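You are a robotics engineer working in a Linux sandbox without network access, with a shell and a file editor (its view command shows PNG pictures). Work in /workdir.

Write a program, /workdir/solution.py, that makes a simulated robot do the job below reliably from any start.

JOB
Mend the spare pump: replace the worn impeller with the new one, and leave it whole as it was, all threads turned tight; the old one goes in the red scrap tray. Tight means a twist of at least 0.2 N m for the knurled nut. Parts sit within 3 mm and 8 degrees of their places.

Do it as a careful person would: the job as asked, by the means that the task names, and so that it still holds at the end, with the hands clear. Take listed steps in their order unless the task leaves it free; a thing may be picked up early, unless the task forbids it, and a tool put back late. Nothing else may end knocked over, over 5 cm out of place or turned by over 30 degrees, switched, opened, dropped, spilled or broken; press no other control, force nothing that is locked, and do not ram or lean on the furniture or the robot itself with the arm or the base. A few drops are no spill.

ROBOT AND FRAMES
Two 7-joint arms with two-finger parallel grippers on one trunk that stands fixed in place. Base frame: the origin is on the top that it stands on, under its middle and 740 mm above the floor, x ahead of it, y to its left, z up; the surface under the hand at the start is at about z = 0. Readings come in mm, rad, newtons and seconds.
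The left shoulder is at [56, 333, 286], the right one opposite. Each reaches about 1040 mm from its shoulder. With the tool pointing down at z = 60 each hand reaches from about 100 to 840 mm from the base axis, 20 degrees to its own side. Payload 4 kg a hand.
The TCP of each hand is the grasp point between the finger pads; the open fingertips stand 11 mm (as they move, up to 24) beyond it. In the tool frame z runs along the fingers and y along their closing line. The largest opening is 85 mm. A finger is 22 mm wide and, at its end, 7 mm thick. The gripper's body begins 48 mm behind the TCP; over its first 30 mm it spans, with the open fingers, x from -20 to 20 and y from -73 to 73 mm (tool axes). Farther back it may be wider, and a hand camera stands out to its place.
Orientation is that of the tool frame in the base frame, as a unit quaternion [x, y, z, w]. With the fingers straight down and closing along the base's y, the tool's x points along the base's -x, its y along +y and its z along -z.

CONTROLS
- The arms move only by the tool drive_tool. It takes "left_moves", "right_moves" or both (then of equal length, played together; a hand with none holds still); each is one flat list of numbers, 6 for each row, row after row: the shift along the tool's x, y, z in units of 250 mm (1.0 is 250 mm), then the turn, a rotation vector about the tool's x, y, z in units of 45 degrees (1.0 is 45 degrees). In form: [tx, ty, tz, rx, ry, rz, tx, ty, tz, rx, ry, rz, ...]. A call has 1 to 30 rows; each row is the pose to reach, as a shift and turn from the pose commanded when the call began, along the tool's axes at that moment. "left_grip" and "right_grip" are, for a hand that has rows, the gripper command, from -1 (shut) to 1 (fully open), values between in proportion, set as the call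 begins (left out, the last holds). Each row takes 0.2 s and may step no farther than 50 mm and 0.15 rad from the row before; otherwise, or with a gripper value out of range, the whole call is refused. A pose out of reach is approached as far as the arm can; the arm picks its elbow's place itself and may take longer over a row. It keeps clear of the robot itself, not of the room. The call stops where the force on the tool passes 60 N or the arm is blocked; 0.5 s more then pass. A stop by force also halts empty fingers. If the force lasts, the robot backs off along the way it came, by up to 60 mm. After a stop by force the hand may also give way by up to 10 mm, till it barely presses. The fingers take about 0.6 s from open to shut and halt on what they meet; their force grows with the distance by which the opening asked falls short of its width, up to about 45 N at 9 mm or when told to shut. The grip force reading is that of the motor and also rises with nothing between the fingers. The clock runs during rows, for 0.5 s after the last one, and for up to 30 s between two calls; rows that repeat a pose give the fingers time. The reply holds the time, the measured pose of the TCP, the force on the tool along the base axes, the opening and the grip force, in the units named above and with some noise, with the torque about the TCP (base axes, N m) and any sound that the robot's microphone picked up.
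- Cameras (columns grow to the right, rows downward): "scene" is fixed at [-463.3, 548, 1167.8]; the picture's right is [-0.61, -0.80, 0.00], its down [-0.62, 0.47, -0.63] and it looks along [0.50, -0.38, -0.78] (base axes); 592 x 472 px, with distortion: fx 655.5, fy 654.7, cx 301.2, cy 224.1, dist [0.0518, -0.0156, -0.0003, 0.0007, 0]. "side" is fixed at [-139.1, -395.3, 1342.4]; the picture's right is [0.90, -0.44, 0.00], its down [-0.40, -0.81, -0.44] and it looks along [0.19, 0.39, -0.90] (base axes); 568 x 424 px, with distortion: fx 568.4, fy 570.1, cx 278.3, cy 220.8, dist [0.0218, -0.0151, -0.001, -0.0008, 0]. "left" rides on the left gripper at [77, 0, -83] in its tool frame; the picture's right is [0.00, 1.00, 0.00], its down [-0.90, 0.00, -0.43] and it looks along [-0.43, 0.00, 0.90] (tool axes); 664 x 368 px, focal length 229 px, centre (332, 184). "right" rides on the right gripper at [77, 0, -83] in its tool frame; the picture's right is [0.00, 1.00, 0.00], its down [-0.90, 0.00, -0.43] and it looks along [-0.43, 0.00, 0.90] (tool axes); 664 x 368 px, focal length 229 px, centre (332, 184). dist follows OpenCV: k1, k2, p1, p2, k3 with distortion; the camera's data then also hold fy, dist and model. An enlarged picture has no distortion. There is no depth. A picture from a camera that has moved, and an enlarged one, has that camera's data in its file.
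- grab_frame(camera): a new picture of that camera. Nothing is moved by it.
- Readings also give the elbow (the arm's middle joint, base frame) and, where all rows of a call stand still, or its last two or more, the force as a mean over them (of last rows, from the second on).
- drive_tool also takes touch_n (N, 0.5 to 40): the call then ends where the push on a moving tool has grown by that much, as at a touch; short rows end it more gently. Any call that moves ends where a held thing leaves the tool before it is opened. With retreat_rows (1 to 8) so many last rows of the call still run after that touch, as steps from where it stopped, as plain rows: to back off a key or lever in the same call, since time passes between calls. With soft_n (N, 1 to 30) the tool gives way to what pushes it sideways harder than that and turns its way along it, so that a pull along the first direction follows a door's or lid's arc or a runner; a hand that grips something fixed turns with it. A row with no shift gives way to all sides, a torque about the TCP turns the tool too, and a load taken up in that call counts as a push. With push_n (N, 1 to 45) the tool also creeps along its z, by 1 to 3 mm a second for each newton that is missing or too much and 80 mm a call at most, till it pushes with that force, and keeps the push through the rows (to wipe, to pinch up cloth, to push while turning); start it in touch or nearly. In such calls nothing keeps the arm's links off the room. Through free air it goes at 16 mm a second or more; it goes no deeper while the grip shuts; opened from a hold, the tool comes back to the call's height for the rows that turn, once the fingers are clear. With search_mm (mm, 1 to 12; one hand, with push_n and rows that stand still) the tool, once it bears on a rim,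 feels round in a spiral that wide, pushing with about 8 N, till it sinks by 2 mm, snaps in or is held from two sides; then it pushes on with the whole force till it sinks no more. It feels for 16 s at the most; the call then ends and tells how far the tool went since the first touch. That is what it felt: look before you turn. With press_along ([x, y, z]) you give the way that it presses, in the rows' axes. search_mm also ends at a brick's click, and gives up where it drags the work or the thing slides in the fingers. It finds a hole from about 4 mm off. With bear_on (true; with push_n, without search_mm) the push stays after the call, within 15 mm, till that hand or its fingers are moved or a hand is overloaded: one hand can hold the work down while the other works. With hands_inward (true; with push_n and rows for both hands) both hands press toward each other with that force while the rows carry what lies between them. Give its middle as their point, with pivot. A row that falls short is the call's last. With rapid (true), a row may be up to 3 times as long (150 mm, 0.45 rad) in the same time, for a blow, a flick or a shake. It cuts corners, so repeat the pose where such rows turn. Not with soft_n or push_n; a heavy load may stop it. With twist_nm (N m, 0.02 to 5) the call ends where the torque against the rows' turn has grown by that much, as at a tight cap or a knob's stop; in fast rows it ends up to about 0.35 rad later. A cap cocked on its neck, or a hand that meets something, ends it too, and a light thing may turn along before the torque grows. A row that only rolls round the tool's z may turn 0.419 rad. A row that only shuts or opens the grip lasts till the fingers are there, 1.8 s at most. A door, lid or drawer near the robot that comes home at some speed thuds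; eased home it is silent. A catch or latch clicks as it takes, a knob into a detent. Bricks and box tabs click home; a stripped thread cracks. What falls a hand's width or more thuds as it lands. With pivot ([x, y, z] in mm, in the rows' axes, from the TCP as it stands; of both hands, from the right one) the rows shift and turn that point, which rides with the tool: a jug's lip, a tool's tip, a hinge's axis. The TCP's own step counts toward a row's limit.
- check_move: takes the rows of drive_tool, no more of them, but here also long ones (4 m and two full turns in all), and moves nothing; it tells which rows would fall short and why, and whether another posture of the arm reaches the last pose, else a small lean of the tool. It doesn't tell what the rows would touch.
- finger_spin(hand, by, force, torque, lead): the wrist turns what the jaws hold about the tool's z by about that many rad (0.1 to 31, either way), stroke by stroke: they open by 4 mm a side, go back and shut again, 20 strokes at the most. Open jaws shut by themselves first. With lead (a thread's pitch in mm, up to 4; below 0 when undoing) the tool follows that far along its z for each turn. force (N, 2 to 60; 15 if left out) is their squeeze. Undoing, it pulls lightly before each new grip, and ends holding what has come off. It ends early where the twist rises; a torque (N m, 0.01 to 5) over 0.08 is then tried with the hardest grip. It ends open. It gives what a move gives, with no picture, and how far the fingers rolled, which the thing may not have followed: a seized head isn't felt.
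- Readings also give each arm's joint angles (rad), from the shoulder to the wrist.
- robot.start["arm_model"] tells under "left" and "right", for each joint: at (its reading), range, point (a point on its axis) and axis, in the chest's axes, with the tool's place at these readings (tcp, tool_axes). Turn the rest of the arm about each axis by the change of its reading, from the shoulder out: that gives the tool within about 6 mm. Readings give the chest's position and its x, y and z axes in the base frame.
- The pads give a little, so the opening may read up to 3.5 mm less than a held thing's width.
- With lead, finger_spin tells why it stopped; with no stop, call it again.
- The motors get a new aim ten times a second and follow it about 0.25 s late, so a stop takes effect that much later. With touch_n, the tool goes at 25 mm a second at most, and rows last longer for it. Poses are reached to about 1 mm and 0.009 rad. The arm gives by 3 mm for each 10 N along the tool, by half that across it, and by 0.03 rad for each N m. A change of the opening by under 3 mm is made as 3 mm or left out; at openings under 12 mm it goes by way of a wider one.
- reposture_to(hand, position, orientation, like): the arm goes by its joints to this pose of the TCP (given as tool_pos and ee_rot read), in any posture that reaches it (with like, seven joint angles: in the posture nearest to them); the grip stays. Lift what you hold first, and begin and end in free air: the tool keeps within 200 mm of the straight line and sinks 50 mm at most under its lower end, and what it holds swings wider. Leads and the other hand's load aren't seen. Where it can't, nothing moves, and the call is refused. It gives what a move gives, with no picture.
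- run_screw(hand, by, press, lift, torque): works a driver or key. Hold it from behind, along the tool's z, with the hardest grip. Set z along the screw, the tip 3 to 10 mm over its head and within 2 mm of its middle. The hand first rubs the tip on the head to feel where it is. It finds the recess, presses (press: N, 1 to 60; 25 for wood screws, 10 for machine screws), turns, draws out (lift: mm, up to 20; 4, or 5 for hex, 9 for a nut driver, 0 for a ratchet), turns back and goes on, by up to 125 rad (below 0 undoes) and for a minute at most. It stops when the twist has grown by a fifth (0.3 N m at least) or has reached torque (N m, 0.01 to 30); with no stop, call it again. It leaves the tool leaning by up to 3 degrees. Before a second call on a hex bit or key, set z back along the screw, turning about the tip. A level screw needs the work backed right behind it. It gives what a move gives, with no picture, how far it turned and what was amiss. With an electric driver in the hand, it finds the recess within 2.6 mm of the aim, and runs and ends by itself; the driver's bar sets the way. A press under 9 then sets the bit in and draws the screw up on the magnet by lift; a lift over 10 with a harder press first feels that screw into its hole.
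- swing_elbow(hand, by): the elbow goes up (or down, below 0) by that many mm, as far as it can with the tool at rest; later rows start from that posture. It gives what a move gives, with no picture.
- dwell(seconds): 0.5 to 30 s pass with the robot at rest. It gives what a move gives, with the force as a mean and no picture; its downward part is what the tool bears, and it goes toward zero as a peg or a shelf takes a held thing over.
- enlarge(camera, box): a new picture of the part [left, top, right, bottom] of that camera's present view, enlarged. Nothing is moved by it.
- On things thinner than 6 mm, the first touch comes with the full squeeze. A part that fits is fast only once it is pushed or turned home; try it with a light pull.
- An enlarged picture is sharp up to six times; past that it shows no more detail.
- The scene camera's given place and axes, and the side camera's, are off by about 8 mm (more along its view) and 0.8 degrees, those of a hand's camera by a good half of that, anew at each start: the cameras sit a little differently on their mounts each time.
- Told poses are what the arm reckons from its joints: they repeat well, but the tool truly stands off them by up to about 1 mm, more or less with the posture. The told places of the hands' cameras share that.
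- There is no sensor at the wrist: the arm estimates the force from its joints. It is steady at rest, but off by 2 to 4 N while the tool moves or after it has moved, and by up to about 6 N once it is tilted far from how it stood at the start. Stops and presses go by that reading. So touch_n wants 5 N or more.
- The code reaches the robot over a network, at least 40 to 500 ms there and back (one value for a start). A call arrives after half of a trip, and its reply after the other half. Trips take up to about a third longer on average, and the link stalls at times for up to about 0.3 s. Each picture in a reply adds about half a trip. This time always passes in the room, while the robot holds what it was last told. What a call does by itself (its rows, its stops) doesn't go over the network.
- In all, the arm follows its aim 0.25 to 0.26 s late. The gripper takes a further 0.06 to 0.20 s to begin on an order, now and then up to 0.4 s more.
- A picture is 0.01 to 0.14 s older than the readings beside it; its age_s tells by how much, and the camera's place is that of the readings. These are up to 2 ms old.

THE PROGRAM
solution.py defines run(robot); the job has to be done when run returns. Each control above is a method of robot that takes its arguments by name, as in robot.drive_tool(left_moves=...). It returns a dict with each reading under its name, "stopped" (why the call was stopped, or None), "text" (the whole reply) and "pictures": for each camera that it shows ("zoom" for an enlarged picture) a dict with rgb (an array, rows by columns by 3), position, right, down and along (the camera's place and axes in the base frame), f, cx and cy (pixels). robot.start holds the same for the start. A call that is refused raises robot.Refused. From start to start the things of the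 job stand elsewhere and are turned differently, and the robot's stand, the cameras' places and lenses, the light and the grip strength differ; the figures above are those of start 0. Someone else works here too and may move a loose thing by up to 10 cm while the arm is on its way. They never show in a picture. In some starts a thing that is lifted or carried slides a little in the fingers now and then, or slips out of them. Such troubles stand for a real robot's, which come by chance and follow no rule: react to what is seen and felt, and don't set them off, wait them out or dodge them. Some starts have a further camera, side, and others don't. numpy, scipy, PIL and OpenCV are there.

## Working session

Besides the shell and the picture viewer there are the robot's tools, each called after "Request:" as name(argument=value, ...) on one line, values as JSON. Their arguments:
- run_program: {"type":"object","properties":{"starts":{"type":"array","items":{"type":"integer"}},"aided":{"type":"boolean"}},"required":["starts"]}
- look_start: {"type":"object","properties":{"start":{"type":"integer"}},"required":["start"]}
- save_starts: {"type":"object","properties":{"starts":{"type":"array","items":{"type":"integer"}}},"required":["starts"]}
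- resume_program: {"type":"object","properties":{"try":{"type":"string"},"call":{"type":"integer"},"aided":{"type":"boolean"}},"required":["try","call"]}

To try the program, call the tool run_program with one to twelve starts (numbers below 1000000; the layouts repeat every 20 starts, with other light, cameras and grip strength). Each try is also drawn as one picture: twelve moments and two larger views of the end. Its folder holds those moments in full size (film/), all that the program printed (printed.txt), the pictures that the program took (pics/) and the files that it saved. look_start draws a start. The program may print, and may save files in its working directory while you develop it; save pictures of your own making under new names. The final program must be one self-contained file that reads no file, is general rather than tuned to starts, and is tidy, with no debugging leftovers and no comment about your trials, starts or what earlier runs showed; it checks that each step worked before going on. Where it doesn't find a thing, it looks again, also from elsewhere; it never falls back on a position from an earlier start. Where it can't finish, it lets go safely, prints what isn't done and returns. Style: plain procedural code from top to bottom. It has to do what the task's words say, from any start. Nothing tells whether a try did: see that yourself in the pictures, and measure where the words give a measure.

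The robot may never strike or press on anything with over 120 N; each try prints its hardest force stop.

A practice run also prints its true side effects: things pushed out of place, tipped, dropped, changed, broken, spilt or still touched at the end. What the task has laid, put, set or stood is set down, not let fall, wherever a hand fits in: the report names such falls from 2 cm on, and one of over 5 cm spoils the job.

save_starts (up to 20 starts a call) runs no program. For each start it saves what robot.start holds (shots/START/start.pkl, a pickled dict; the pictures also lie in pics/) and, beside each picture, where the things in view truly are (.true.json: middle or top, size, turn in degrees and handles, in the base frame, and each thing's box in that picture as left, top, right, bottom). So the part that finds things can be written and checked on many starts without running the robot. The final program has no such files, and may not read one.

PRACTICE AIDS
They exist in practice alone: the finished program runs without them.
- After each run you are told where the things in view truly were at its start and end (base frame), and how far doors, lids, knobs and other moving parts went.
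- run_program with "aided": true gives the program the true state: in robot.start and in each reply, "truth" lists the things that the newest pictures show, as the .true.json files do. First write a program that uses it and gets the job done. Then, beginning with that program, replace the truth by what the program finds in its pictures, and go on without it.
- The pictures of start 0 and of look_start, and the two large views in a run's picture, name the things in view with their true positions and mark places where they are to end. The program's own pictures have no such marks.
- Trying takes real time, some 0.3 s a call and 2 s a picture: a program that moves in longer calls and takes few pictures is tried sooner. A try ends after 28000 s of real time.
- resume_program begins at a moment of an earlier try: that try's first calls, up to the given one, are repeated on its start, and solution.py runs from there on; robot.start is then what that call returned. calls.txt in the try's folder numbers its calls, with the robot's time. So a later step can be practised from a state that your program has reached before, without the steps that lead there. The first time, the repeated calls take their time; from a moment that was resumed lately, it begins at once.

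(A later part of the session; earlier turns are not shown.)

Request:
run_program(starts=[420,421,422,423,424,425,426,427,428,429])

```text
start 420: the program ran to its end; ended at 1349 s after 671 calls; force stops 0; side effects: none; picture: runs/062_start420/film.png
truly, at the start (base frame, mm): new impeller middle [49.0, 183.0, 13.0], turned 33.0 degrees; wear plate middle [210.0, 50.0, 53.0], turned -90.0 degrees; pump cover middle [200.0, 50.0, 66.0], turned -90.0 degrees; knurled nut middle [237.0, 3.0, 63.0], turned -90.0 degrees; knurled nut middle [237.0, 97.0, 63.0], turned -90.0 degrees; knurled nut middle [156.0, 50.0, 63.0], turned -90.0 degrees; red scrap tray top [190.0, -220.0, 4.0], turned -90.0 degrees; leaflet middle [499.0, 138.0, 133.0], turned -86.0 degrees; scrap tray middle [190.0, -220.0, 15.0], turned -90.0 degrees; parts box middle [560.0, 490.0, 58.0], turned -85.0 degrees
truly, at the end (base frame, mm): new impeller middle [210.0, 50.0, 45.0], turned 0.0 degrees; wear plate middle [210.0, 50.0, 53.0], turned -90.0 degrees; pump cover middle [201.0, 51.0, 66.0], turned -90.0 degrees; knurled nut middle [237.0, 3.0, 63.0], turned 43.0 degrees; knurled nut middle [237.0, 97.0, 63.0], turned -150.0 degrees; knurled nut middle [156.0, 50.0, 63.0], turned 114.0 degrees; worn impeller middle [190.0, -223.0, 17.0], turned -105.0 degrees; red scrap tray top [190.0, -220.0, 4.0], turned -90.0 degrees
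The pump is mended.

start 421: the program ran to its end; ended at 1553 s after 758 calls; force stops 0; side effects: none; picture: runs/062_start421/film.png
truly, at the start (base frame, mm): new impeller middle [51.0, 122.0, 13.0], turned -166.0 degrees; wear plate middle [160.0, 200.0, 53.0], turned -90.0 degrees; pump cover middle [150.0, 200.0, 66.0], turned -90.0 degrees; knurled nut middle [187.0, 153.0, 63.0], turned -90.0 degrees; knurled nut middle [187.0, 247.0, 63.0], turned -90.0 degrees; knurled nut middle [106.0, 200.0, 63.0], turned -90.0 degrees; worn impeller middle [160.0, 200.0, 45.0], turned -90.0 degrees; red scrap tray top [140.0, -70.0, 4.0], turned -90.0 degrees; leaflet middle [462.0, 185.0, 133.0], turned -81.0 degrees; parts box middle [510.0, 640.0, 58.0], turned -85.0 degrees; scrap tray middle [140.0, -70.0, 15.0], turned -90.0 degrees; thread tape middle [520.0, -280.0, 8.0], turned -90.0 degrees
truly, at the end (base frame, mm): new impeller middle [161.0, 199.0, 45.0], turned 180.0 degrees; wear plate middle [161.0, 200.0, 53.0], turned -89.0 degrees; pump cover middle [151.0, 201.0, 66.0], turned -90.0 degrees; knurled nut middle [187.0, 153.0, 63.0], turned -3.0 degrees; knurled nut middle [187.0, 247.0, 63.0], turned -58.0 degrees; knurled nut middle [106.0, 200.0, 63.0], turned -49.0 degrees; worn impeller middle [142.0, -68.0, 17.0], turned -97.0 degrees; red scrap tray top [140.0, -70.0, 4.0], turned -90.0 degrees
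The pump is mended.

start 422: the program ran to its end; ended at 1708 s after 787 calls; force stops 0; side effects: none; picture: runs/062_start422/film.png
truly, at the start (base frame, mm): new impeller middle [205.0, 99.0, 13.0], turned -63.0 degrees; wear plate middle [260.0, -200.0, 53.0], turned -90.0 degrees; pump cover middle [250.0, -200.0, 66.0], turned -90.0 degrees; knurled nut middle [287.0, -247.0, 63.0], turned -90.0 degrees; knurled nut middle [287.0, -153.0, 63.0], turned -90.0 degrees; knurled nut middle [206.0, -200.0, 63.0], turned -90.0 degrees; worn impeller middle [260.0, -200.0, 45.0], turned -90.0 degrees; red scrap tray top [240.0, -470.0, 4.0], turned -90.0 degrees; scrap tray middle [240.0, -470.0, 15.0], turned -90.0 degrees; leaflet middle [568.0, -263.0, 133.0], turned -100.0 degrees; thread tape middle [620.0, -680.0, 8.0], turned -90.0 degrees; parts box middle [610.0, 240.0, 58.0], turned -85.0 degrees
truly, at the end (base frame, mm): new impeller middle [260.0, -200.0, 45.0], turned -90.0 degrees; wear plate middle [260.0, -201.0, 53.0], turned -89.0 degrees; pump cover middle [250.0, -201.0, 66.0], turned -90.0 degrees; knurled nut middle [287.0, -247.0, 63.0], turned 6.0 degrees; knurled nut middle [287.0, -153.0, 63.0], turned 58.0 degrees; knurled nut middle [206.0, -200.0, 63.0], turned 153.0 degrees; worn impeller middle [248.0, -470.0, 17.0], turned -154.0 degrees; red scrap tray top [240.0, -470.0, 4.0], turned -90.0 degrees
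Searching, since the new impeller slipped out of the fingers.
Searching, since the knurled nut slipped out of the fingers.
The pump is mended.

start 423: the program ran to its end; ended at 1318 s after 711 calls; force stops 0; side effects: none; picture: runs/062_start423/film.png
truly, at the start (base frame, mm): new impeller middle [142.0, 188.0, 13.0], turned 124.0 degrees; wear plate middle [210.0, 50.0, 53.0], turned -90.0 degrees; pump cover middle [200.0, 50.0, 66.0], turned -90.0 degrees; knurled nut middle [237.0, 3.0, 63.0], turned -90.0 degrees; knurled nut middle [237.0, 97.0, 63.0], turned -90.0 degrees; knurled nut middle [156.0, 50.0, 63.0], turned -90.0 degrees; worn impeller middle [210.0, 50.0, 45.0], turned -90.0 degrees; red scrap tray top [190.0, -220.0, 4.0], turned -90.0 degrees; leaflet middle [520.0, -39.0, 133.0], turned -90.0 degrees; parts box middle [560.0, 490.0, 58.0], turned -85.0 degrees; scrap tray middle [190.0, -220.0, 15.0], turned -90.0 degrees
truly, at the end (base frame, mm): new impeller middle [210.0, 50.0, 45.0], turned 180.0 degrees; wear plate middle [210.0, 50.0, 53.0], turned -91.0 degrees; pump cover middle [201.0, 50.0, 66.0], turned -90.0 degrees; knurled nut middle [237.0, 3.0, 63.0], turned -5.0 degrees; knurled nut middle [237.0, 97.0, 63.0], turned -30.0 degrees; knurled nut middle [156.0, 50.0, 63.0], turned -28.0 degrees; worn impeller middle [191.0, -222.0, 17.0], turned -105.0 degrees; red scrap tray top [190.0, -220.0, 4.0], turned -90.0 degrees
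Searching, since the pump cover is not where it was.
The pump is mended.

start 424: the program ran to its end; ended at 1296 s after 685 calls; force stops 0; side effects: none; picture: runs/062_start424/film.png
truly, at the start (base frame, mm): new impeller middle [321.0, 176.0, 13.0], turned -171.0 degrees; wear plate middle [210.0, 50.0, 53.0], turned -90.0 degrees; pump cover middle [200.0, 50.0, 66.0], turned -90.0 degrees; knurled nut middle [237.0, 3.0, 63.0], turned -90.0 degrees; knurled nut middle [237.0, 97.0, 63.0], turned -90.0 degrees; knurled nut middle [156.0, 50.0, 63.0], turned -90.0 degrees; worn impeller middle [210.0, 50.0, 45.0], turned -90.0 degrees; red scrap tray top [190.0, -220.0, 4.0], turned -90.0 degrees; leaflet middle [502.0, 4.0, 133.0], turned -95.0 degrees; scrap tray middle [190.0, -220.0, 15.0], turned -90.0 degrees; parts box middle [560.0, 490.0, 58.0], turned -85.0 degrees; thread tape middle [570.0, -430.0, 8.0], turned -90.0 degrees
truly, at the end (base frame, mm): new impeller middle [210.0, 50.0, 45.0], turned -90.0 degrees; wear plate middle [210.0, 49.0, 53.0], turned -90.0 degrees; pump cover middle [200.0, 49.0, 66.0], turned -90.0 degrees; knurled nut middle [237.0, 3.0, 63.0], turned 0.0 degrees; knurled nut middle [237.0, 97.0, 63.0], turned 32.0 degrees; knurled nut middle [156.0, 50.0, 63.0], turned 1.0 degrees; worn impeller middle [189.0, -222.0, 17.0], turned -105.0 degrees; red scrap tray top [190.0, -220.0, 4.0], turned -90.0 degrees
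The pump is mended.

start 425: the program ran to its end; ended at 1444 s after 721 calls; force stops 0; side effects: none; picture: runs/062_start425/film.png
truly, at the start (base frame, mm): new impeller middle [329.0, 434.0, 13.0], turned -163.0 degrees; wear plate middle [210.0, 200.0, 53.0], turned -90.0 degrees; pump cover middle [200.0, 200.0, 66.0], turned -90.0 degrees; knurled nut middle [237.0, 153.0, 63.0], turned -90.0 degrees; knurled nut middle [237.0, 247.0, 63.0], turned -90.0 degrees; knurled nut middle [156.0, 200.0, 63.0], turned -90.0 degrees; worn impeller middle [210.0, 200.0, 45.0], turned -90.0 degrees; red scrap tray top [190.0, -70.0, 4.0], turned -90.0 degrees; parts box middle [560.0, 640.0, 58.0], turned -85.0 degrees; leaflet middle [499.0, 197.0, 133.0], turned -93.0 degrees; scrap tray middle [190.0, -70.0, 15.0], turned -90.0 degrees
truly, at the end (base frame, mm): new impeller middle [210.0, 199.0, 45.0], turned -90.0 degrees; wear plate middle [210.0, 200.0, 53.0], turned -90.0 degrees; pump cover middle [200.0, 201.0, 66.0], turned -90.0 degrees; knurled nut middle [237.0, 153.0, 63.0], turned -74.0 degrees; knurled nut middle [237.0, 247.0, 63.0], turned -67.0 degrees; knurled nut middle [156.0, 200.0, 63.0], turned -21.0 degrees; worn impeller middle [191.0, -66.0, 17.0], turned -100.0 degrees; red scrap tray top [190.0, -70.0, 4.0], turned -90.0 degrees
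Searching, since the new impeller is not where it was.
The pump is mended.

start 426: the program ran to its end; ended at 1264 s after 701 calls; force stops 0; side effects: none; picture: runs/062_start426/film.png
truly, at the start (base frame, mm): new impeller middle [179.0, 196.0, 13.0], turned 90.0 degrees; wear plate middle [210.0, 50.0, 53.0], turned -90.0 degrees; pump cover middle [200.0, 50.0, 66.0], turned -90.0 degrees; knurled nut middle [237.0, 3.0, 63.0], turned -90.0 degrees; knurled nut middle [237.0, 97.0, 63.0], turned -90.0 degrees; knurled nut middle [156.0, 50.0, 63.0], turned -90.0 degrees; worn impeller middle [210.0, 50.0, 45.0], turned -90.0 degrees; red scrap tray top [190.0, -220.0, 4.0], turned -90.0 degrees; leaflet middle [495.0, -69.0, 133.0], turned -96.0 degrees; parts box middle [560.0, 490.0, 58.0], turned -85.0 degrees; scrap tray middle [190.0, -220.0, 15.0], turned -90.0 degrees
truly, at the end (base frame, mm): new impeller middle [211.0, 50.0, 45.0], turned 90.0 degrees; wear plate middle [210.0, 50.0, 53.0], turned -90.0 degrees; pump cover middle [201.0, 50.0, 66.0], turned -90.0 degrees; knurled nut middle [237.0, 3.0, 63.0], turned 4.0 degrees; knurled nut middle [237.0, 97.0, 63.0], turned -44.0 degrees; knurled nut middle [156.0, 50.0, 63.0], turned 2.0 degrees; worn impeller middle [190.0, -223.0, 17.0], turned -105.0 degrees; red scrap tray top [190.0, -220.0, 4.0], turned -90.0 degrees
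Searching, since the knurled nut is not where it was.
The pump is mended.

start 427: the program ran to its end; ended at 1399 s after 704 calls; force stops 0; side effects: none; picture: runs/062_start427/film.png
truly, at the start (base frame, mm): new impeller middle [567.0, 372.0, 13.0], turned -170.0 degrees; wear plate middle [290.0, 134.0, 53.0], turned -135.0 degrees; pump cover middle [283.0, 141.0, 66.0], turned -135.0 degrees; knurled nut middle [276.0, 82.0, 63.0], turned -135.0 degrees; knurled nut middle [342.0, 148.0, 63.0], turned -135.0 degrees; knurled nut middle [252.0, 173.0, 63.0], turned -135.0 degrees; worn impeller middle [290.0, 134.0, 45.0], turned -135.0 degrees; red scrap tray top [209.0, 260.0, 4.0], turned 135.0 degrees; leaflet middle [512.0, -48.0, 133.0], turned -128.0 degrees; scrap tray middle [209.0, 260.0, 15.0], turned 135.0 degrees
truly, at the end (base frame, mm): new impeller middle [290.0, 134.0, 45.0], turned 135.0 degrees; wear plate middle [290.0, 134.0, 53.0], turned -135.0 degrees; pump cover middle [284.0, 141.0, 66.0], turned -135.0 degrees; knurled nut middle [276.0, 82.0, 63.0], turned -54.0 degrees; knurled nut middle [342.0, 148.0, 63.0], turned -49.0 degrees; knurled nut middle [252.0, 173.0, 63.0], turned -43.0 degrees; worn impeller middle [218.0, 265.0, 17.0], turned -123.0 degrees; red scrap tray top [209.0, 260.0, 4.0], turned 135.0 degrees
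Searching, since the wear plate is not where it was.
The pump is mended.

start 428: the program ran to its end; ended at 1481 s after 704 calls; force stops 0; side effects: none; picture: runs/062_start428/film.png
truly, at the start (base frame, mm): new impeller middle [120.0, 1.0, 13.0], turned -98.0 degrees; wear plate middle [260.0, -200.0, 53.0], turned -90.0 degrees; pump cover middle [250.0, -200.0, 66.0], turned -90.0 degrees; knurled nut middle [287.0, -247.0, 63.0], turned -90.0 degrees; knurled nut middle [287.0, -153.0, 63.0], turned -90.0 degrees; knurled nut middle [206.0, -200.0, 63.0], turned -90.0 degrees; worn impeller middle [260.0, -200.0, 45.0], turned -90.0 degrees; red scrap tray top [240.0, -470.0, 4.0], turned -90.0 degrees; leaflet middle [562.0, -156.0, 133.0], turned -91.0 degrees; scrap tray middle [240.0, -470.0, 15.0], turned -90.0 degrees
truly, at the end (base frame, mm): new impeller middle [261.0, -200.0, 45.0], turned -90.0 degrees; wear plate middle [261.0, -200.0, 53.0], turned -90.0 degrees; pump cover middle [251.0, -200.0, 66.0], turned -90.0 degrees; knurled nut middle [287.0, -247.0, 63.0], turned 4.0 degrees; knurled nut middle [287.0, -153.0, 63.0], turned -42.0 degrees; knurled nut middle [206.0, -200.0, 63.0], turned -1.0 degrees; worn impeller middle [248.0, -470.0, 17.0], turned 155.0 degrees; red scrap tray top [240.0, -470.0, 4.0], turned -90.0 degrees
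The pump is mended.

start 429: the program ran to its end; ended at 1439 s after 704 calls; force stops 0; side effects: none; picture: runs/062_start429/film.png
truly, at the start (base frame, mm): new impeller middle [296.0, 102.0, 13.0], turned 48.0 degrees; wear plate middle [325.0, -170.0, 53.0], turned -45.0 degrees; pump cover middle [318.0, -177.0, 66.0], turned -45.0 degrees; knurled nut middle [377.0, -184.0, 63.0], turned -45.0 degrees; knurled nut middle [311.0, -117.0, 63.0], turned -45.0 degrees; knurled nut middle [287.0, -208.0, 63.0], turned -45.0 degrees; worn impeller middle [325.0, -170.0, 45.0], turned -45.0 degrees; red scrap tray top [502.0, -375.0, 4.0], turned -45.0 degrees; leaflet middle [573.0, -28.0, 133.0], turned -55.0 degrees; scrap tray middle [502.0, -375.0, 15.0], turned -45.0 degrees
truly, at the end (base frame, mm): new impeller middle [325.0, -169.0, 45.0], turned 45.0 degrees; wear plate middle [326.0, -169.0, 53.0], turned -44.0 degrees; pump cover middle [319.0, -176.0, 66.0], turned -45.0 degrees; knurled nut middle [377.0, -184.0, 63.0], turned 39.0 degrees; knurled nut middle [311.0, -117.0, 63.0], turned -42.0 degrees; knurled nut middle [287.0, -208.0, 63.0], turned 171.0 degrees; worn impeller middle [511.0, -369.0, 17.0], turned -81.0 degrees; red scrap tray top [502.0, -375.0, 4.0], turned -45.0 degrees; parts box middle [262.0, 389.0, 58.0], turned -40.0 degrees
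The pump is mended.
```

View /workdir/runs/062_start422/film.png

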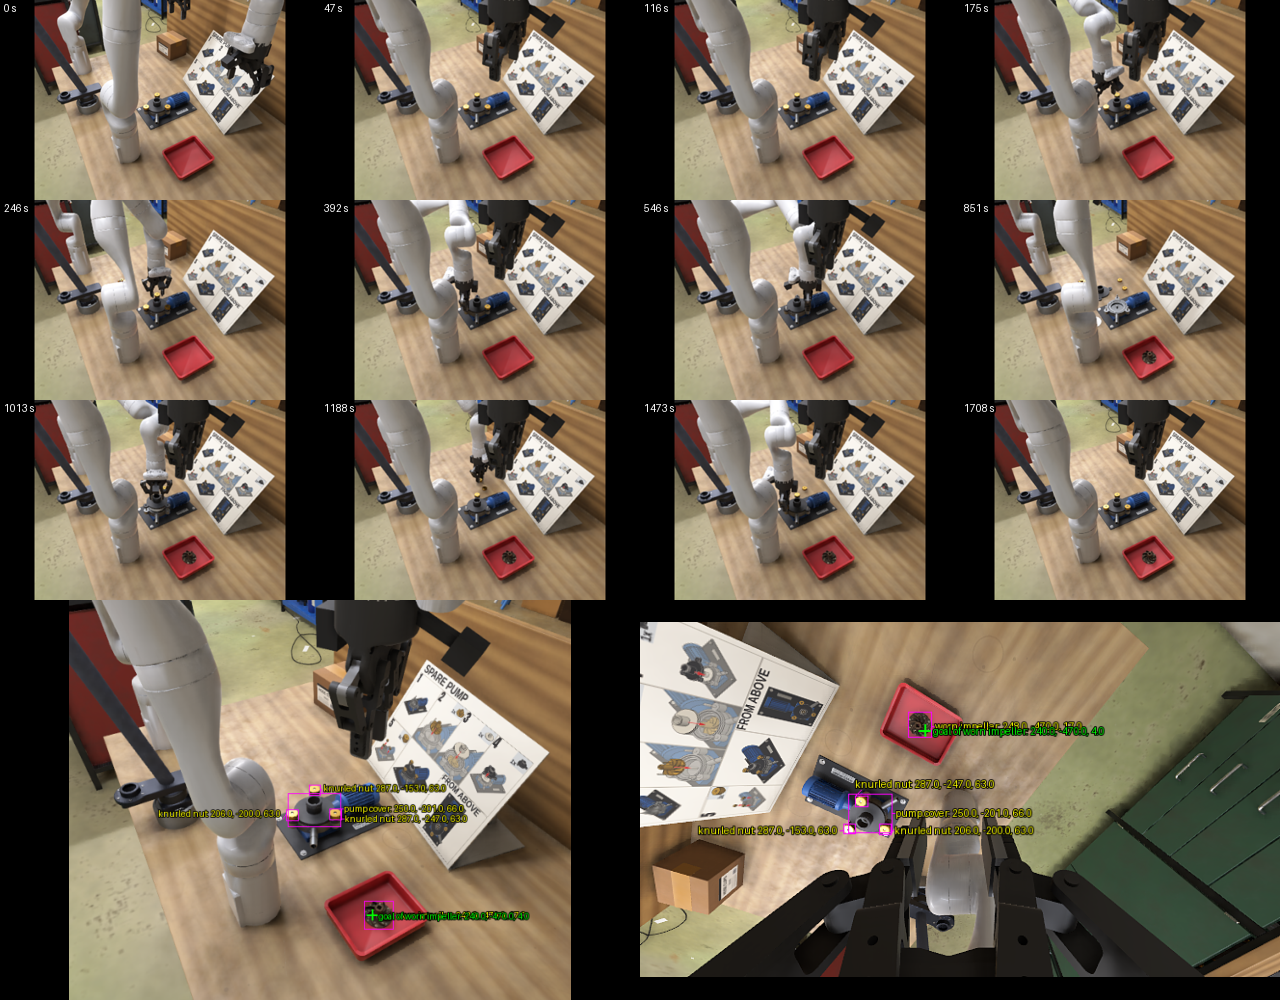

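```bash
cd /workdir; ls runs/062_start422 runs/062_start422/film; tail -30 runs/062_start422/calls.txt | cut -c1-220
```

```text
runs/062_start422:
calls.txt
film
film.png
pics
printed.txt
solution.py

runs/062_start422/film:
00_0s.png
01_47s.png
02_116s.png
03_175s.png
04_246s.png
05_392s.png
06_546s.png
07_851s.png
08_1013s.png
09_1188s.png
10_1473s.png
11_1708s.png
758 1650.7 s drive_tool
759 1651.8 s drive_tool
760 1656.8 s drive_tool
761 1658.1 s drive_tool
762 1663.0 s drive_tool
763 1664.2 s drive_tool
764 1670.5 s drive_tool
765 1671.7 s drive_tool
766 1675.0 s drive_tool
767 1676.2 s drive_tool
768 1677.3 s drive_tool
769 1678.4 s drive_tool
770 1679.7 s drive_tool
771 1680.9 s drive_tool
772 1682.5 s drive_tool
773 1683.6 s drive_tool
774 1684.6 s drive_tool
775 1685.7 s drive_tool
776 1686.9 s drive_tool
777 1687.8 s drive_tool
778 1689.1 s drive_tool
779 1690.3 s drive_tool
780 1691.2 s drive_tool
781 1692.3 s drive_tool
782 1693.5 s drive_tool
783 1693.7 s enlarge
784 1695.2 s drive_tool
785 1697.8 s reposture_to
786 1701.4 s reposture_to
787 1707.8 s reposture_to
```

Request:
run_program(starts=[430,431,432,433,434,435,436,437,438,439])

```text
start 430: the program ran to its end; ended at 1202 s after 659 calls; force stops 0; side effects: none; picture: runs/063_start430/film.png
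truly, at the start (base frame, mm): new impeller middle [199.0, 274.0, 13.0], turned 133.0 degrees; wear plate middle [210.0, 50.0, 53.0], turned -90.0 degrees; pump cover middle [200.0, 50.0, 66.0], turned -90.0 degrees; knurled nut middle [237.0, 3.0, 63.0], turned -90.0 degrees; knurled nut middle [237.0, 97.0, 63.0], turned -90.0 degrees; knurled nut middle [156.0, 50.0, 63.0], turned -90.0 degrees; worn impeller middle [210.0, 50.0, 45.0], turned -90.0 degrees; red scrap tray top [190.0, -220.0, 4.0], turned -90.0 degrees; leaflet middle [499.0, 160.0, 133.0], turned -90.0 degrees; parts box middle [560.0, 490.0, 58.0], turned -85.0 degrees; scrap tray middle [190.0, -220.0, 15.0], turned -90.0 degrees
truly, at the end (base frame, mm): new impeller middle [210.0, 50.0, 45.0], turned 90.0 degrees; wear plate middle [210.0, 50.0, 53.0], turned -90.0 degrees; pump cover middle [200.0, 51.0, 66.0], turned -90.0 degrees; knurled nut middle [237.0, 3.0, 63.0], turned -63.0 degrees; knurled nut middle [237.0, 97.0, 63.0], turned -4.0 degrees; knurled nut middle [156.0, 50.0, 63.0], turned 19.0 degrees; worn impeller middle [190.0, -222.0, 17.0], turned -105.0 degrees; red scrap tray top [190.0, -220.0, 4.0], turned -90.0 degrees
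The pump is mended.

start 431: the program ran to its end; ended at 1355 s after 752 calls; force stops 0; side effects: none; picture: runs/063_start431/film.png
truly, at the start (base frame, mm): new impeller middle [318.0, 496.0, 13.0], turned -111.0 degrees; wear plate middle [210.0, 250.0, 53.0], turned -90.0 degrees; pump cover middle [200.0, 250.0, 66.0], turned -90.0 degrees; knurled nut middle [237.0, 203.0, 63.0], turned -90.0 degrees; knurled nut middle [237.0, 297.0, 63.0], turned -90.0 degrees; knurled nut middle [156.0, 250.0, 63.0], turned -90.0 degrees; worn impeller middle [210.0, 250.0, 45.0], turned -90.0 degrees; red scrap tray top [190.0, -20.0, 4.0], turned -90.0 degrees; leaflet middle [543.0, 247.0, 133.0], turned -91.0 degrees; scrap tray middle [190.0, -20.0, 15.0], turned -90.0 degrees; parts box middle [560.0, 690.0, 58.0], turned -85.0 degrees
truly, at the end (base frame, mm): new impeller middle [210.0, 250.0, 45.0], turned -90.0 degrees; wear plate middle [211.0, 250.0, 53.0], turned -90.0 degrees; pump cover middle [200.0, 250.0, 66.0], turned -90.0 degrees; knurled nut middle [237.0, 203.0, 63.0], turned -77.0 degrees; knurled nut middle [237.0, 297.0, 63.0], turned -69.0 degrees; knurled nut middle [156.0, 250.0, 63.0], turned -54.0 degrees; worn impeller middle [190.0, -19.0, 17.0], turned -98.0 degrees; red scrap tray top [190.0, -20.0, 4.0], turned -90.0 degrees
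The pump is mended.

start 432: the program ran to its end; ended at 1494 s after 747 calls; force stops 0; side effects: none; picture: runs/063_start432/film.png
truly, at the start (base frame, mm): new impeller middle [292.0, 443.0, 13.0], turned 56.0 degrees; wear plate middle [210.0, 250.0, 53.0], turned -90.0 degrees; pump cover middle [200.0, 250.0, 66.0], turned -90.0 degrees; knurled nut middle [237.0, 203.0, 63.0], turned -90.0 degrees; knurled nut middle [237.0, 297.0, 63.0], turned -90.0 degrees; knurled nut middle [156.0, 250.0, 63.0], turned -90.0 degrees; red scrap tray top [190.0, -20.0, 4.0], turned -90.0 degrees; leaflet middle [521.0, 168.0, 133.0], turned -93.0 degrees; parts box middle [560.0, 690.0, 58.0], turned -85.0 degrees; scrap tray middle [190.0, -20.0, 15.0], turned -90.0 degrees; thread tape middle [570.0, -230.0, 8.0], turned -90.0 degrees
truly, at the end (base frame, mm): new impeller middle [210.0, 250.0, 45.0], turned 90.0 degrees; wear plate middle [210.0, 251.0, 53.0], turned -89.0 degrees; pump cover middle [200.0, 251.0, 66.0], turned -90.0 degrees; knurled nut middle [237.0, 203.0, 63.0], turned -8.0 degrees; knurled nut middle [237.0, 297.0, 63.0], turned -5.0 degrees; knurled nut middle [156.0, 250.0, 63.0], turned -50.0 degrees; worn impeller middle [191.0, -16.0, 17.0], turned -98.0 degrees; red scrap tray top [190.0, -20.0, 4.0], turned -90.0 degrees
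The pump is mended.

start 433: the program ran to its end; ended at 1259 s after 700 calls; force stops 0; side effects: none; picture: runs/063_start433/film.png
truly, at the start (base frame, mm): new impeller middle [357.0, 330.0, 13.0], turned 176.0 degrees; wear plate middle [210.0, 50.0, 53.0], turned -90.0 degrees; pump cover middle [200.0, 50.0, 66.0], turned -90.0 degrees; knurled nut middle [237.0, 3.0, 63.0], turned -90.0 degrees; knurled nut middle [237.0, 97.0, 63.0], turned -90.0 degrees; knurled nut middle [156.0, 50.0, 63.0], turned -90.0 degrees; worn impeller middle [210.0, 50.0, 45.0], turned -90.0 degrees; red scrap tray top [190.0, -220.0, 4.0], turned -90.0 degrees; leaflet middle [502.0, 42.0, 133.0], turned -98.0 degrees; scrap tray middle [190.0, -220.0, 15.0], turned -90.0 degrees; parts box middle [560.0, 490.0, 58.0], turned -85.0 degrees; thread tape middle [570.0, -430.0, 8.0], turned -90.0 degrees
truly, at the end (base frame, mm): new impeller middle [210.0, 49.0, 45.0], turned 0.0 degrees; wear plate middle [210.0, 49.0, 53.0], turned -90.0 degrees; pump cover middle [200.0, 49.0, 66.0], turned -90.0 degrees; knurled nut middle [237.0, 3.0, 63.0], turned -2.0 degrees; knurled nut middle [237.0, 97.0, 63.0], turned 4.0 degrees; knurled nut middle [156.0, 50.0, 63.0], turned -1.0 degrees; worn impeller middle [190.0, -222.0, 17.0], turned -105.0 degrees; red scrap tray top [190.0, -220.0, 4.0], turned -90.0 degrees
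Searching, since the new impeller is not where it was.
The pump is mended.

start 434: the program ran to its end; ended at 1376 s after 696 calls; force stops 0; side effects: none; picture: runs/063_start434/film.png
truly, at the start (base frame, mm): new impeller middle [266.0, 219.0, 13.0], turned -166.0 degrees; wear plate middle [210.0, 50.0, 53.0], turned -90.0 degrees; pump cover middle [200.0, 50.0, 66.0], turned -90.0 degrees; knurled nut middle [237.0, 3.0, 63.0], turned -90.0 degrees; knurled nut middle [237.0, 97.0, 63.0], turned -90.0 degrees; knurled nut middle [156.0, 50.0, 63.0], turned -90.0 degrees; worn impeller middle [210.0, 50.0, 45.0], turned -90.0 degrees; red scrap tray top [190.0, -220.0, 4.0], turned -90.0 degrees; leaflet middle [500.0, -39.0, 133.0], turned -99.0 degrees; scrap tray middle [190.0, -220.0, 15.0], turned -90.0 degrees; parts box middle [560.0, 490.0, 58.0], turned -85.0 degrees
truly, at the end (base frame, mm): new impeller middle [210.0, 50.0, 45.0], turned 180.0 degrees; wear plate middle [210.0, 49.0, 53.0], turned -90.0 degrees; pump cover middle [201.0, 49.0, 66.0], turned -90.0 degrees; knurled nut middle [237.0, 3.0, 63.0], turned 9.0 degrees; knurled nut middle [237.0, 97.0, 63.0], turned 12.0 degrees; knurled nut middle [156.0, 50.0, 63.0], turned 0.0 degrees; worn impeller middle [190.0, -222.0, 17.0], turned -105.0 degrees; red scrap tray top [190.0, -220.0, 4.0], turned -90.0 degrees
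Searching, since the new impeller is not where it was.
The pump is mended.

start 435: the program ran to its end; ended at 1212 s after 654 calls; force stops 0; side effects: none; picture: runs/063_start435/film.png
truly, at the start (base frame, mm): new impeller middle [330.0, 382.0, 13.0], turned 144.0 degrees; wear plate middle [210.0, 50.0, 53.0], turned -90.0 degrees; pump cover middle [200.0, 50.0, 66.0], turned -90.0 degrees; knurled nut middle [237.0, 3.0, 63.0], turned -90.0 degrees; knurled nut middle [237.0, 97.0, 63.0], turned -90.0 degrees; knurled nut middle [156.0, 50.0, 63.0], turned -90.0 degrees; worn impeller middle [210.0, 50.0, 45.0], turned -90.0 degrees; red scrap tray top [190.0, -220.0, 4.0], turned -90.0 degrees; leaflet middle [533.0, 21.0, 133.0], turned -95.0 degrees; parts box middle [560.0, 490.0, 58.0], turned -85.0 degrees; scrap tray middle [190.0, -220.0, 15.0], turned -90.0 degrees
truly, at the end (base frame, mm): new impeller middle [210.0, 50.0, 45.0], turned 90.0 degrees; wear plate middle [209.0, 50.0, 53.0], turned -89.0 degrees; pump cover middle [200.0, 49.0, 66.0], turned -90.0 degrees; knurled nut middle [237.0, 3.0, 63.0], turned -6.0 degrees; knurled nut middle [237.0, 97.0, 63.0], turned 3.0 degrees; knurled nut middle [156.0, 50.0, 63.0], turned -1.0 degrees; worn impeller middle [189.0, -222.0, 17.0], turned -104.0 degrees; red scrap tray top [190.0, -220.0, 4.0], turned -90.0 degrees
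The pump is mended.

start 436: the program ran to its end; ended at 1187 s after 657 calls; force stops 0; side effects: none; picture: runs/063_start436/film.png
truly, at the start (base frame, mm): new impeller middle [291.0, 234.0, 13.0], turned 106.0 degrees; wear plate middle [210.0, 50.0, 53.0], turned -90.0 degrees; pump cover middle [200.0, 50.0, 66.0], turned -90.0 degrees; knurled nut middle [237.0, 3.0, 63.0], turned -90.0 degrees; knurled nut middle [237.0, 97.0, 63.0], turned -90.0 degrees; knurled nut middle [156.0, 50.0, 63.0], turned -90.0 degrees; worn impeller middle [210.0, 50.0, 45.0], turned -90.0 degrees; red scrap tray top [190.0, -220.0, 4.0], turned -90.0 degrees; parts box middle [560.0, 490.0, 58.0], turned -85.0 degrees; leaflet middle [489.0, 32.0, 133.0], turned -88.0 degrees; scrap tray middle [190.0, -220.0, 15.0], turned -90.0 degrees
truly, at the end (base frame, mm): new impeller middle [210.0, 49.0, 45.0], turned 0.0 degrees; wear plate middle [210.0, 49.0, 53.0], turned -90.0 degrees; pump cover middle [201.0, 49.0, 66.0], turned -90.0 degrees; knurled nut middle [237.0, 3.0, 63.0], turned -3.0 degrees; knurled nut middle [237.0, 97.0, 63.0], turned 14.0 degrees; knurled nut middle [156.0, 50.0, 63.0], turned -2.0 degrees; worn impeller middle [190.0, -222.0, 17.0], turned -105.0 degrees; red scrap tray top [190.0, -220.0, 4.0], turned -90.0 degrees
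The pump is mended.

start 437: the program ran to its end; ended at 1262 s after 676 calls; force stops 0; side effects: none; picture: runs/063_start437/film.png
truly, at the start (base frame, mm): new impeller middle [268.0, 204.0, 13.0], turned 56.0 degrees; wear plate middle [210.0, 50.0, 53.0], turned -90.0 degrees; pump cover middle [200.0, 50.0, 66.0], turned -90.0 degrees; knurled nut middle [237.0, 3.0, 63.0], turned -90.0 degrees; knurled nut middle [237.0, 97.0, 63.0], turned -90.0 degrees; knurled nut middle [156.0, 50.0, 63.0], turned -90.0 degrees; worn impeller middle [210.0, 50.0, 45.0], turned -90.0 degrees; red scrap tray top [190.0, -220.0, 4.0], turned -90.0 degrees; leaflet middle [495.0, -21.0, 133.0], turned -93.0 degrees; scrap tray middle [190.0, -220.0, 15.0], turned -90.0 degrees; parts box middle [560.0, 490.0, 58.0], turned -85.0 degrees
truly, at the end (base frame, mm): new impeller middle [210.0, 50.0, 45.0], turned 91.0 degrees; wear plate middle [210.0, 51.0, 53.0], turned -90.0 degrees; pump cover middle [200.0, 50.0, 66.0], turned -90.0 degrees; knurled nut middle [237.0, 3.0, 63.0], turned 7.0 degrees; knurled nut middle [237.0, 97.0, 63.0], turned 12.0 degrees; knurled nut middle [156.0, 50.0, 63.0], turned 1.0 degrees; worn impeller middle [190.0, -221.0, 17.0], turned -106.0 degrees; red scrap tray top [190.0, -220.0, 4.0], turned -90.0 degrees
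The pump is mended.

start 438: the program ran to its end; ended at 1273 s after 667 calls; force stops 0; side effects: none; picture: runs/063_start438/film.png
truly, at the start (base frame, mm): new impeller middle [75.0, 158.0, 13.0], turned -65.0 degrees; wear plate middle [210.0, 50.0, 53.0], turned -90.0 degrees; pump cover middle [200.0, 50.0, 66.0], turned -90.0 degrees; knurled nut middle [237.0, 3.0, 63.0], turned -90.0 degrees; knurled nut middle [237.0, 97.0, 63.0], turned -90.0 degrees; knurled nut middle [156.0, 50.0, 63.0], turned -90.0 degrees; worn impeller middle [210.0, 50.0, 45.0], turned -90.0 degrees; red scrap tray top [190.0, -220.0, 4.0], turned -90.0 degrees; leaflet middle [537.0, 182.0, 133.0], turned -89.0 degrees; scrap tray middle [190.0, -220.0, 15.0], turned -90.0 degrees; parts box middle [560.0, 490.0, 58.0], turned -85.0 degrees; thread tape middle [570.0, -430.0, 8.0], turned -90.0 degrees
truly, at the end (base frame, mm): new impeller middle [210.0, 50.0, 45.0], turned 1.0 degrees; wear plate middle [210.0, 51.0, 53.0], turned -90.0 degrees; pump cover middle [200.0, 51.0, 66.0], turned -90.0 degrees; knurled nut middle [237.0, 3.0, 63.0], turned 47.0 degrees; knurled nut middle [237.0, 97.0, 63.0], turned -3.0 degrees; knurled nut middle [156.0, 50.0, 63.0], turned 59.0 degrees; worn impeller middle [192.0, -223.0, 17.0], turned -104.0 degrees; red scrap tray top [190.0, -220.0, 4.0], turned -90.0 degrees
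The pump is mended.

start 439: the program ran to its end; ended at 1437 s after 697 calls; force stops 0; side effects: none; picture: runs/063_start439/film.png
truly, at the start (base frame, mm): new impeller middle [248.0, 205.0, 13.0], turned 180.0 degrees; wear plate middle [210.0, 50.0, 53.0], turned -90.0 degrees; pump cover middle [200.0, 50.0, 66.0], turned -90.0 degrees; knurled nut middle [237.0, 3.0, 63.0], turned -90.0 degrees; knurled nut middle [237.0, 97.0, 63.0], turned -90.0 degrees; knurled nut middle [156.0, 50.0, 63.0], turned -90.0 degrees; worn impeller middle [210.0, 50.0, 45.0], turned -90.0 degrees; red scrap tray top [190.0, -220.0, 4.0], turned -90.0 degrees; leaflet middle [493.0, 66.0, 133.0], turned -79.0 degrees; parts box middle [560.0, 490.0, 58.0], turned -85.0 degrees; scrap tray middle [190.0, -220.0, 15.0], turned -90.0 degrees; thread tape middle [570.0, -430.0, 8.0], turned -90.0 degrees
truly, at the end (base frame, mm): new impeller middle [210.0, 50.0, 45.0], turned -180.0 degrees; wear plate middle [210.0, 50.0, 53.0], turned -90.0 degrees; pump cover middle [200.0, 49.0, 66.0], turned -90.0 degrees; knurled nut middle [237.0, 3.0, 63.0], turned 1.0 degrees; knurled nut middle [237.0, 97.0, 63.0], turned 80.0 degrees; knurled nut middle [156.0, 50.0, 63.0], turned -3.0 degrees; worn impeller middle [190.0, -224.0, 17.0], turned -105.0 degrees; red scrap tray top [190.0, -220.0, 4.0], turned -90.0 degrees
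Searching, since the knurled nut slipped out of the fingers.
The pump is mended.
```

View /workdir/runs/063_start439/film.png

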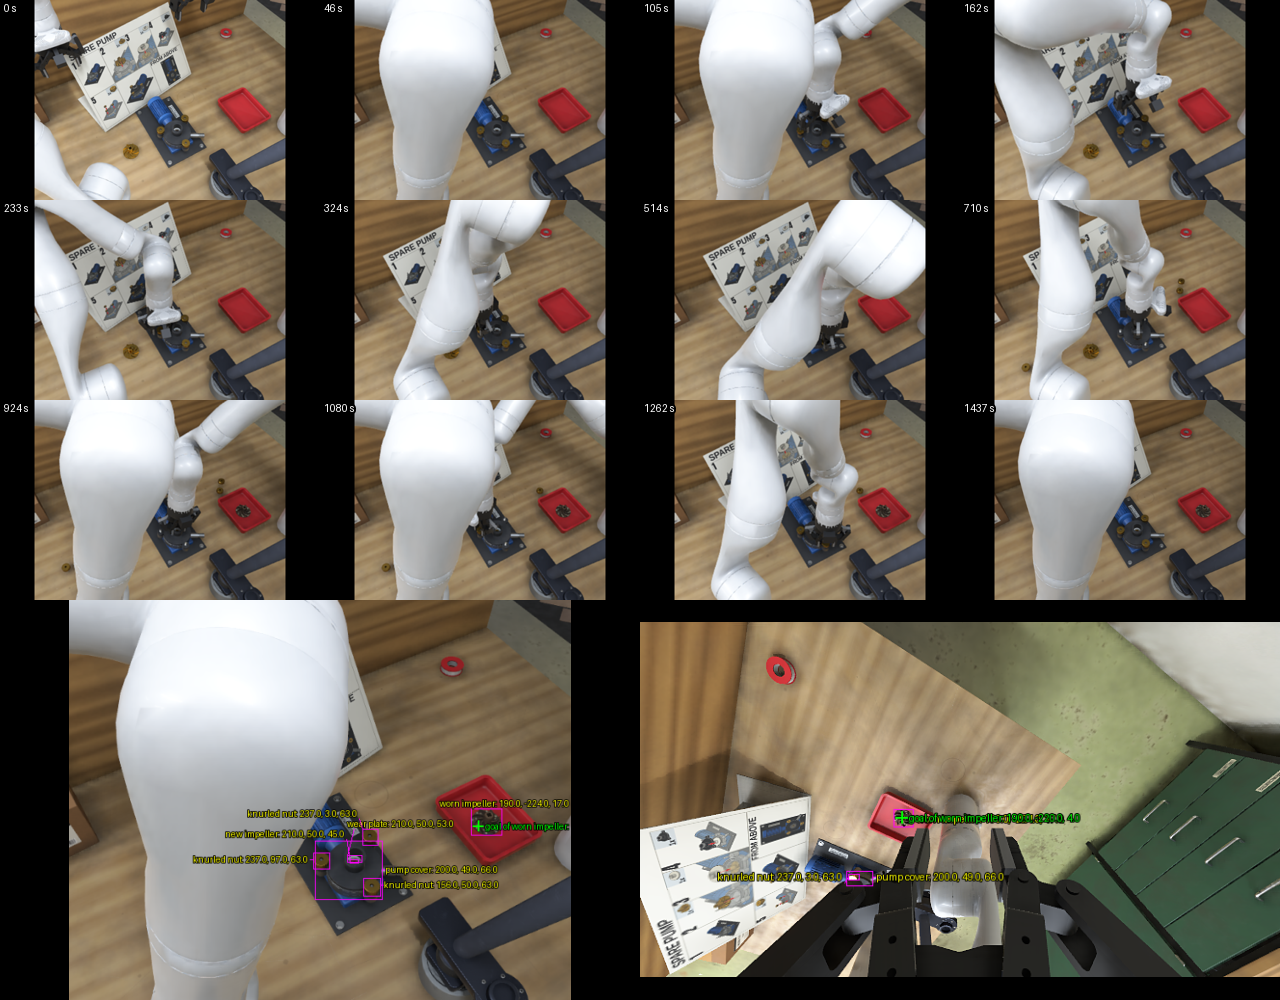

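```bash
cd /workdir; cmp solution.py dev/core.py && echo identical; echo; cat dev/x_tight.py; echo; cat dev/twists.py; cat dev/mk.sh; cat dev/hooks.py | head -110
```

```text
identical

_recover = recover
_mend = mend
def mend(job, to_do):
    _mend(job, to_do)
    for nut in job.nuts:
        arm = grips_at(job, NUT, nut.pose, True)[0][0]
        nut.pose = home(arm.pump, nut)
        hover(job, arm, nut, nut.pose); set_fingers(arm, NUT.opening)
        look(arm, nut.pose, 20, 15); before = _true(NUT, nut.pose)[0][3]
        settle(arm, np.array([*nut.pose[:2], CARRY_Z]), 1.5); go(arm, nut.pose[:3] + [0, 0, NUT.hold], touch_n=10)
        regrip(arm, nut, arm.yaw, NUT.seat)
        t0 = reading(arm, 'wrist_torque')[2]; peak = 0; y0 = measured_yaw(arm)
        drive(arm, np.zeros(3), np.array([0, 0, 0.45]), 30, twist_nm=0.2)
        stopped = bool(arm.reply['stopped']); went = np.degrees(y0 - measured_yaw(arm))
        set_fingers(arm, NUT.opening); go_to_height(arm, CARRY_Z)
        look(arm, nut.pose, 20, 15); after = _true(NUT, nut.pose)[0][3]
        print('twist stop', stopped, 'hand %.0f deg, nut %.0f deg' % (went, np.degrees(wrap(before - after))))

import sys,glob,re
for d in sorted(glob.glob('/workdir/runs/'+sys.argv[1])):
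    L=open(d+'/log.txt').read().split('\n'); on=False; out=[]
    for i,l in enumerate(L):
        if '> screw_down' in l: on=True; out=[]
        if '< screw_down' in l or '! screw_down' in l: on=False; print(d[-7:],l.split()[0],l.split()[-1][:5],' '.join(out))
        if on and ('twist_nm' in l or ' 22.9]' in l):
            T=lambda x: float(re.search(r' T(-?[\d.]+)',x).group(1))
            try: out.append(('p' if 'twist_nm' not in l else 's' if 'stopped' in l else '')+'%d'%round(100*(T(l)-T(L[i+1]))))
            except: pass
#!/bin/sh
cd /workdir && cat dev/core.py dev/hooks.py $@ > solution.py && python3 -c "import ast;ast.parse(open('solution.py').read())"


# ======================= development hooks (not part of the final program)
import pickle as _pk, traceback as _tb, copy as _cp
np.set_printoptions(precision=1, suppress=True, linewidth=250, floatmode='fixed')
_D = Record(n=0, truth=[], fits=[], log=open('log.txt', 'w'), depth=0, clock=0, job=None)
def _log(*a):
    print('%4d %6.1f' % (_D.n, _D.clock), ' ' * _D.depth, *a, file=_D.log, flush=True)
def _fmt(p):
    return 'None' if p is None else '[%.1f %.1f %.1f %.1f]' % (*p[:3], np.degrees(wrap(p[3])) if len(p) > 3 else 0)
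class _Proxy:
    def __init__(s, r): s._r = r; s.start = r.start; s.Refused = r.Refused
    def __getattr__(s, name):
        def call(**kw):
            _D.n += 1
            try: rep = getattr(s._r, name)(**kw)
            except s._r.Refused as e:
                _D.n -= 1
                _log('REFUSED', name, str(e)[:200], {k: v for k, v in kw.items() if k in ('hand', 'position')}); raise
            _D.clock = rep.get('clock', _D.clock)
            if rep.get('truth'): _D.truth = rep['truth']
            if name == 'check_move':
                if 'every row is in reach' not in rep['text']: _log('check', rep['text'][:220])
            elif name not in ('enlarge', 'grab_frame'):
                h = kw.get('hand') or ('left' if 'left_moves' in kw else 'right')
                R = Rotation.from_quat(rep[h + '_ee_rot']).as_matrix(); j = rep[h + '_joint angles']
                opt = {k: (round(v, 2) if isinstance(v, float) else v) for k, v in kw.items() if not k.endswith('moves') and k not in ('hand', 'position', 'orientation', 'like')}
                mv = kw.get(h + '_moves')
                extra = {k[:60]: str(v)[:110] for k, v in rep.items() if not k.startswith(('left_', 'right_', 'chest', 'left joints', 'right joints', 'stopped in')) and k not in ('text', 'truth', 'pictures', 'clock', 'stopped')}
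                _log('.', h[0], name[:5], (np.r_[np.array(mv[-6:-3]) * 250, mv[-1] * 45] if mv else ''), opt or '', '->', np.array(rep[h + '_tool_pos']), 'y%.1f' % np.degrees(np.arctan2(-R[0, 1], R[1, 1])), 'F', np.array(rep[h + '_ft_force']), 'T%.2f' % rep[h + '_wrist_torque'][2], 'w%.1f' % rep[h + '_grip_width'], 'j%.1f/%.1f/%.1f' % (j[2], j[5], j[6]), (rep['stopped'] or '')[:110], extra or '')
            return rep
        return call
def _nm(shape): return {56: 'nut', 48: 'cover', 44: 'plate', 32: 'impeller', 0: 'pump'}[getattr(shape, 'seat', 0)]
def _true(shape, pose):
    best = None
    for t in _D.truth:
        if _nm(shape).replace('pump', 'plate') in t['name'] and 'centre' in t:
            c = np.array([*t['centre'][:2], t['foot_top_z'][0], np.radians(t['yaw'] + 90)])
            if shape is COVER: c[:2] += 10 * heading(c[3])
            if best is None or apart(c, pose) < apart(best[0], pose): best = (c, t.get('tilt'))
    return best
_fit = fit
def fit(view, shape, guess, reach, turn=np.pi, free_height=False):
    pose, score = _fit(view, shape, guess, reach, turn, free_height)
    t = _true(shape, pose); e = ''
    if t:
        d = pose - t[0]; d[3] = wrap(d[3], shape.period) if shape.period else 0
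        e = 'err %s tilt %s' % (_fmt(d), t[1])
    _log('fit', _nm(shape) + ('/%.1f' % shape.tilt if getattr(shape, 'tilt', 0) else ''), 'guess', _fmt(guess), '->', _fmt(pose), 'score %.2f' % score, 'z' * free_height, e)
    arm = min(_D.job.arms, key=lambda a: np.linalg.norm(measured(a)[0] - view.tool[0]))
    _D.fits.append(dict(n=_D.n, shape=_nm(shape).upper(), model=shape, guess=guess.copy(), reach=reach, turn=turn, free=free_height, pose=pose.copy(), score=score, truth=t, tool=view.tool, opening=view.opening, mount=arm.mount.copy(), wood=arm.wood, held=arm.load is not None))
    return pose, score
_inspect, _search = best_match, search
def search(views, shapes, guess, reach, turn=np.pi, heights=(0,), count=1):
    if len(views) > 1 or len(shapes) > 1: _D.last = dict(views=[{k: v for k, v in vars(w).items() if k != 'tone'} for w in views], guess=guess, reach=reach, heights=heights)
    return _search(views, shapes, guess, reach, turn, heights, count)
def best_match(job, part, p, reach, heights, z):
    import time; t0 = time.process_time(); _D.last = None
    r = _inspect(job, part, p, reach, heights, z)
    t = r[1] and _true(part.kind, r[2])
    _log('inspect', part.name, np.array(p[:2]), len(heights), '-> %.2f' % r[0], r[1] and '%.1f' % r[1].tilt, _fmt(r[2]), 'true', t and _fmt(t[0]), t and t[1], '%.0fs' % (time.process_time() - t0))
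    if _D.last: _pk.dump(dict(_D.last, part=[i for i, q in enumerate(job.parts) if q is part][0], poses=[q.pose for q in job.parts], pump=job.pump.pose, truth=_D.truth, wood=[a.wood for a in job.arms]), open('insp_%04d.pkl' % _D.n, 'wb'))
    return r
def _load(path, robot):
    st = _pk.load(open(path, 'rb')); global make_arm
    def make_arm(robot, name):
        a = Record(**[x for x in st['arms'] if x['name'] == name][0]); a.robot = robot; a.load = None; a.reply = robot.start
        resync(a); a.parked = a.p[2] > 460; a.lean = 0.0
        return a
    job = _make_job(robot); job.bare, job.clearance, job.checked = st['bare'], st['clearance'], st['checked']
    for t, p, q in zip(job.things, st['poses'], st['places']): t.pose, t.place = p, q
    _D.job = job; return job
def _traced(name):
    f = globals()[name]
    def g(*a, **k):
        _log('>', name, *[x.name if hasattr(x, 'name') else _fmt(x) if isinstance(x, np.ndarray) and x.ndim == 1 and len(x) > 2 else x if isinstance(x, (float, int)) else '' for x in a])
        _D.depth += 1
        try: r = f(*a, **k)
        except Exception as e:
            _log('!', name, repr(e)[:150]); raise
        finally: _D.depth -= 1
        if r is not None: _log('<', name, r.name if hasattr(r, 'name') else _fmt(r) if isinstance(r, np.ndarray) else r)
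        if name == 'calibrate': _log('mount', a[1].mount[:3], np.degrees(a[1].mount[3:]), 'pump', _fmt(a[1].pump))
        if name == 'look_at_load': _log('offset', _fmt(a[0].offset))
        if name in ('locate_work', 'take_off', 'scrap', 'put_in', 'fasten'): _save(name)
        return r
    globals()[name] = g
def _save(tag):
    j = _D.job
    _pk.dump(_D.fits, open('fits.pkl', 'wb'))
    st = dict(n=_D.n, bare=j.bare, clearance=j.clearance, checked=j.checked, poses=[t.pose for t in j.things], places=[t.place for t in j.things],
              arms=[{k: v for k, v in vars(a).items() if k not in ('robot', 'load')} for a in j.arms])
    _pk.dump(st, open('state_%04d_%s.pkl' % (_D.n, tag), 'wb'))
for _n in 'locate_work calibrate find recognise free_place grip look_at_load set_down recover pick_up take_off scrap insert put_in unscrew screw_down fasten see_tray lower lay_in_tray locate turn_up draw_out has_sunk'.split():
    if _n in globals(): _traced(_n)
_make_job = make_job
def make_job(robot):
    _D.job = _make_job(robot); return _D.job
_run = run
def run(robot):
    try: _run(_Proxy(robot))
    except Exception:
        _log(_tb.format_exc()); print(_tb.format_exc()[-160:])
    finally:
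        if _D.job: _save('end')
        print('calls', _D.n, 'clock', _D.clock)
```

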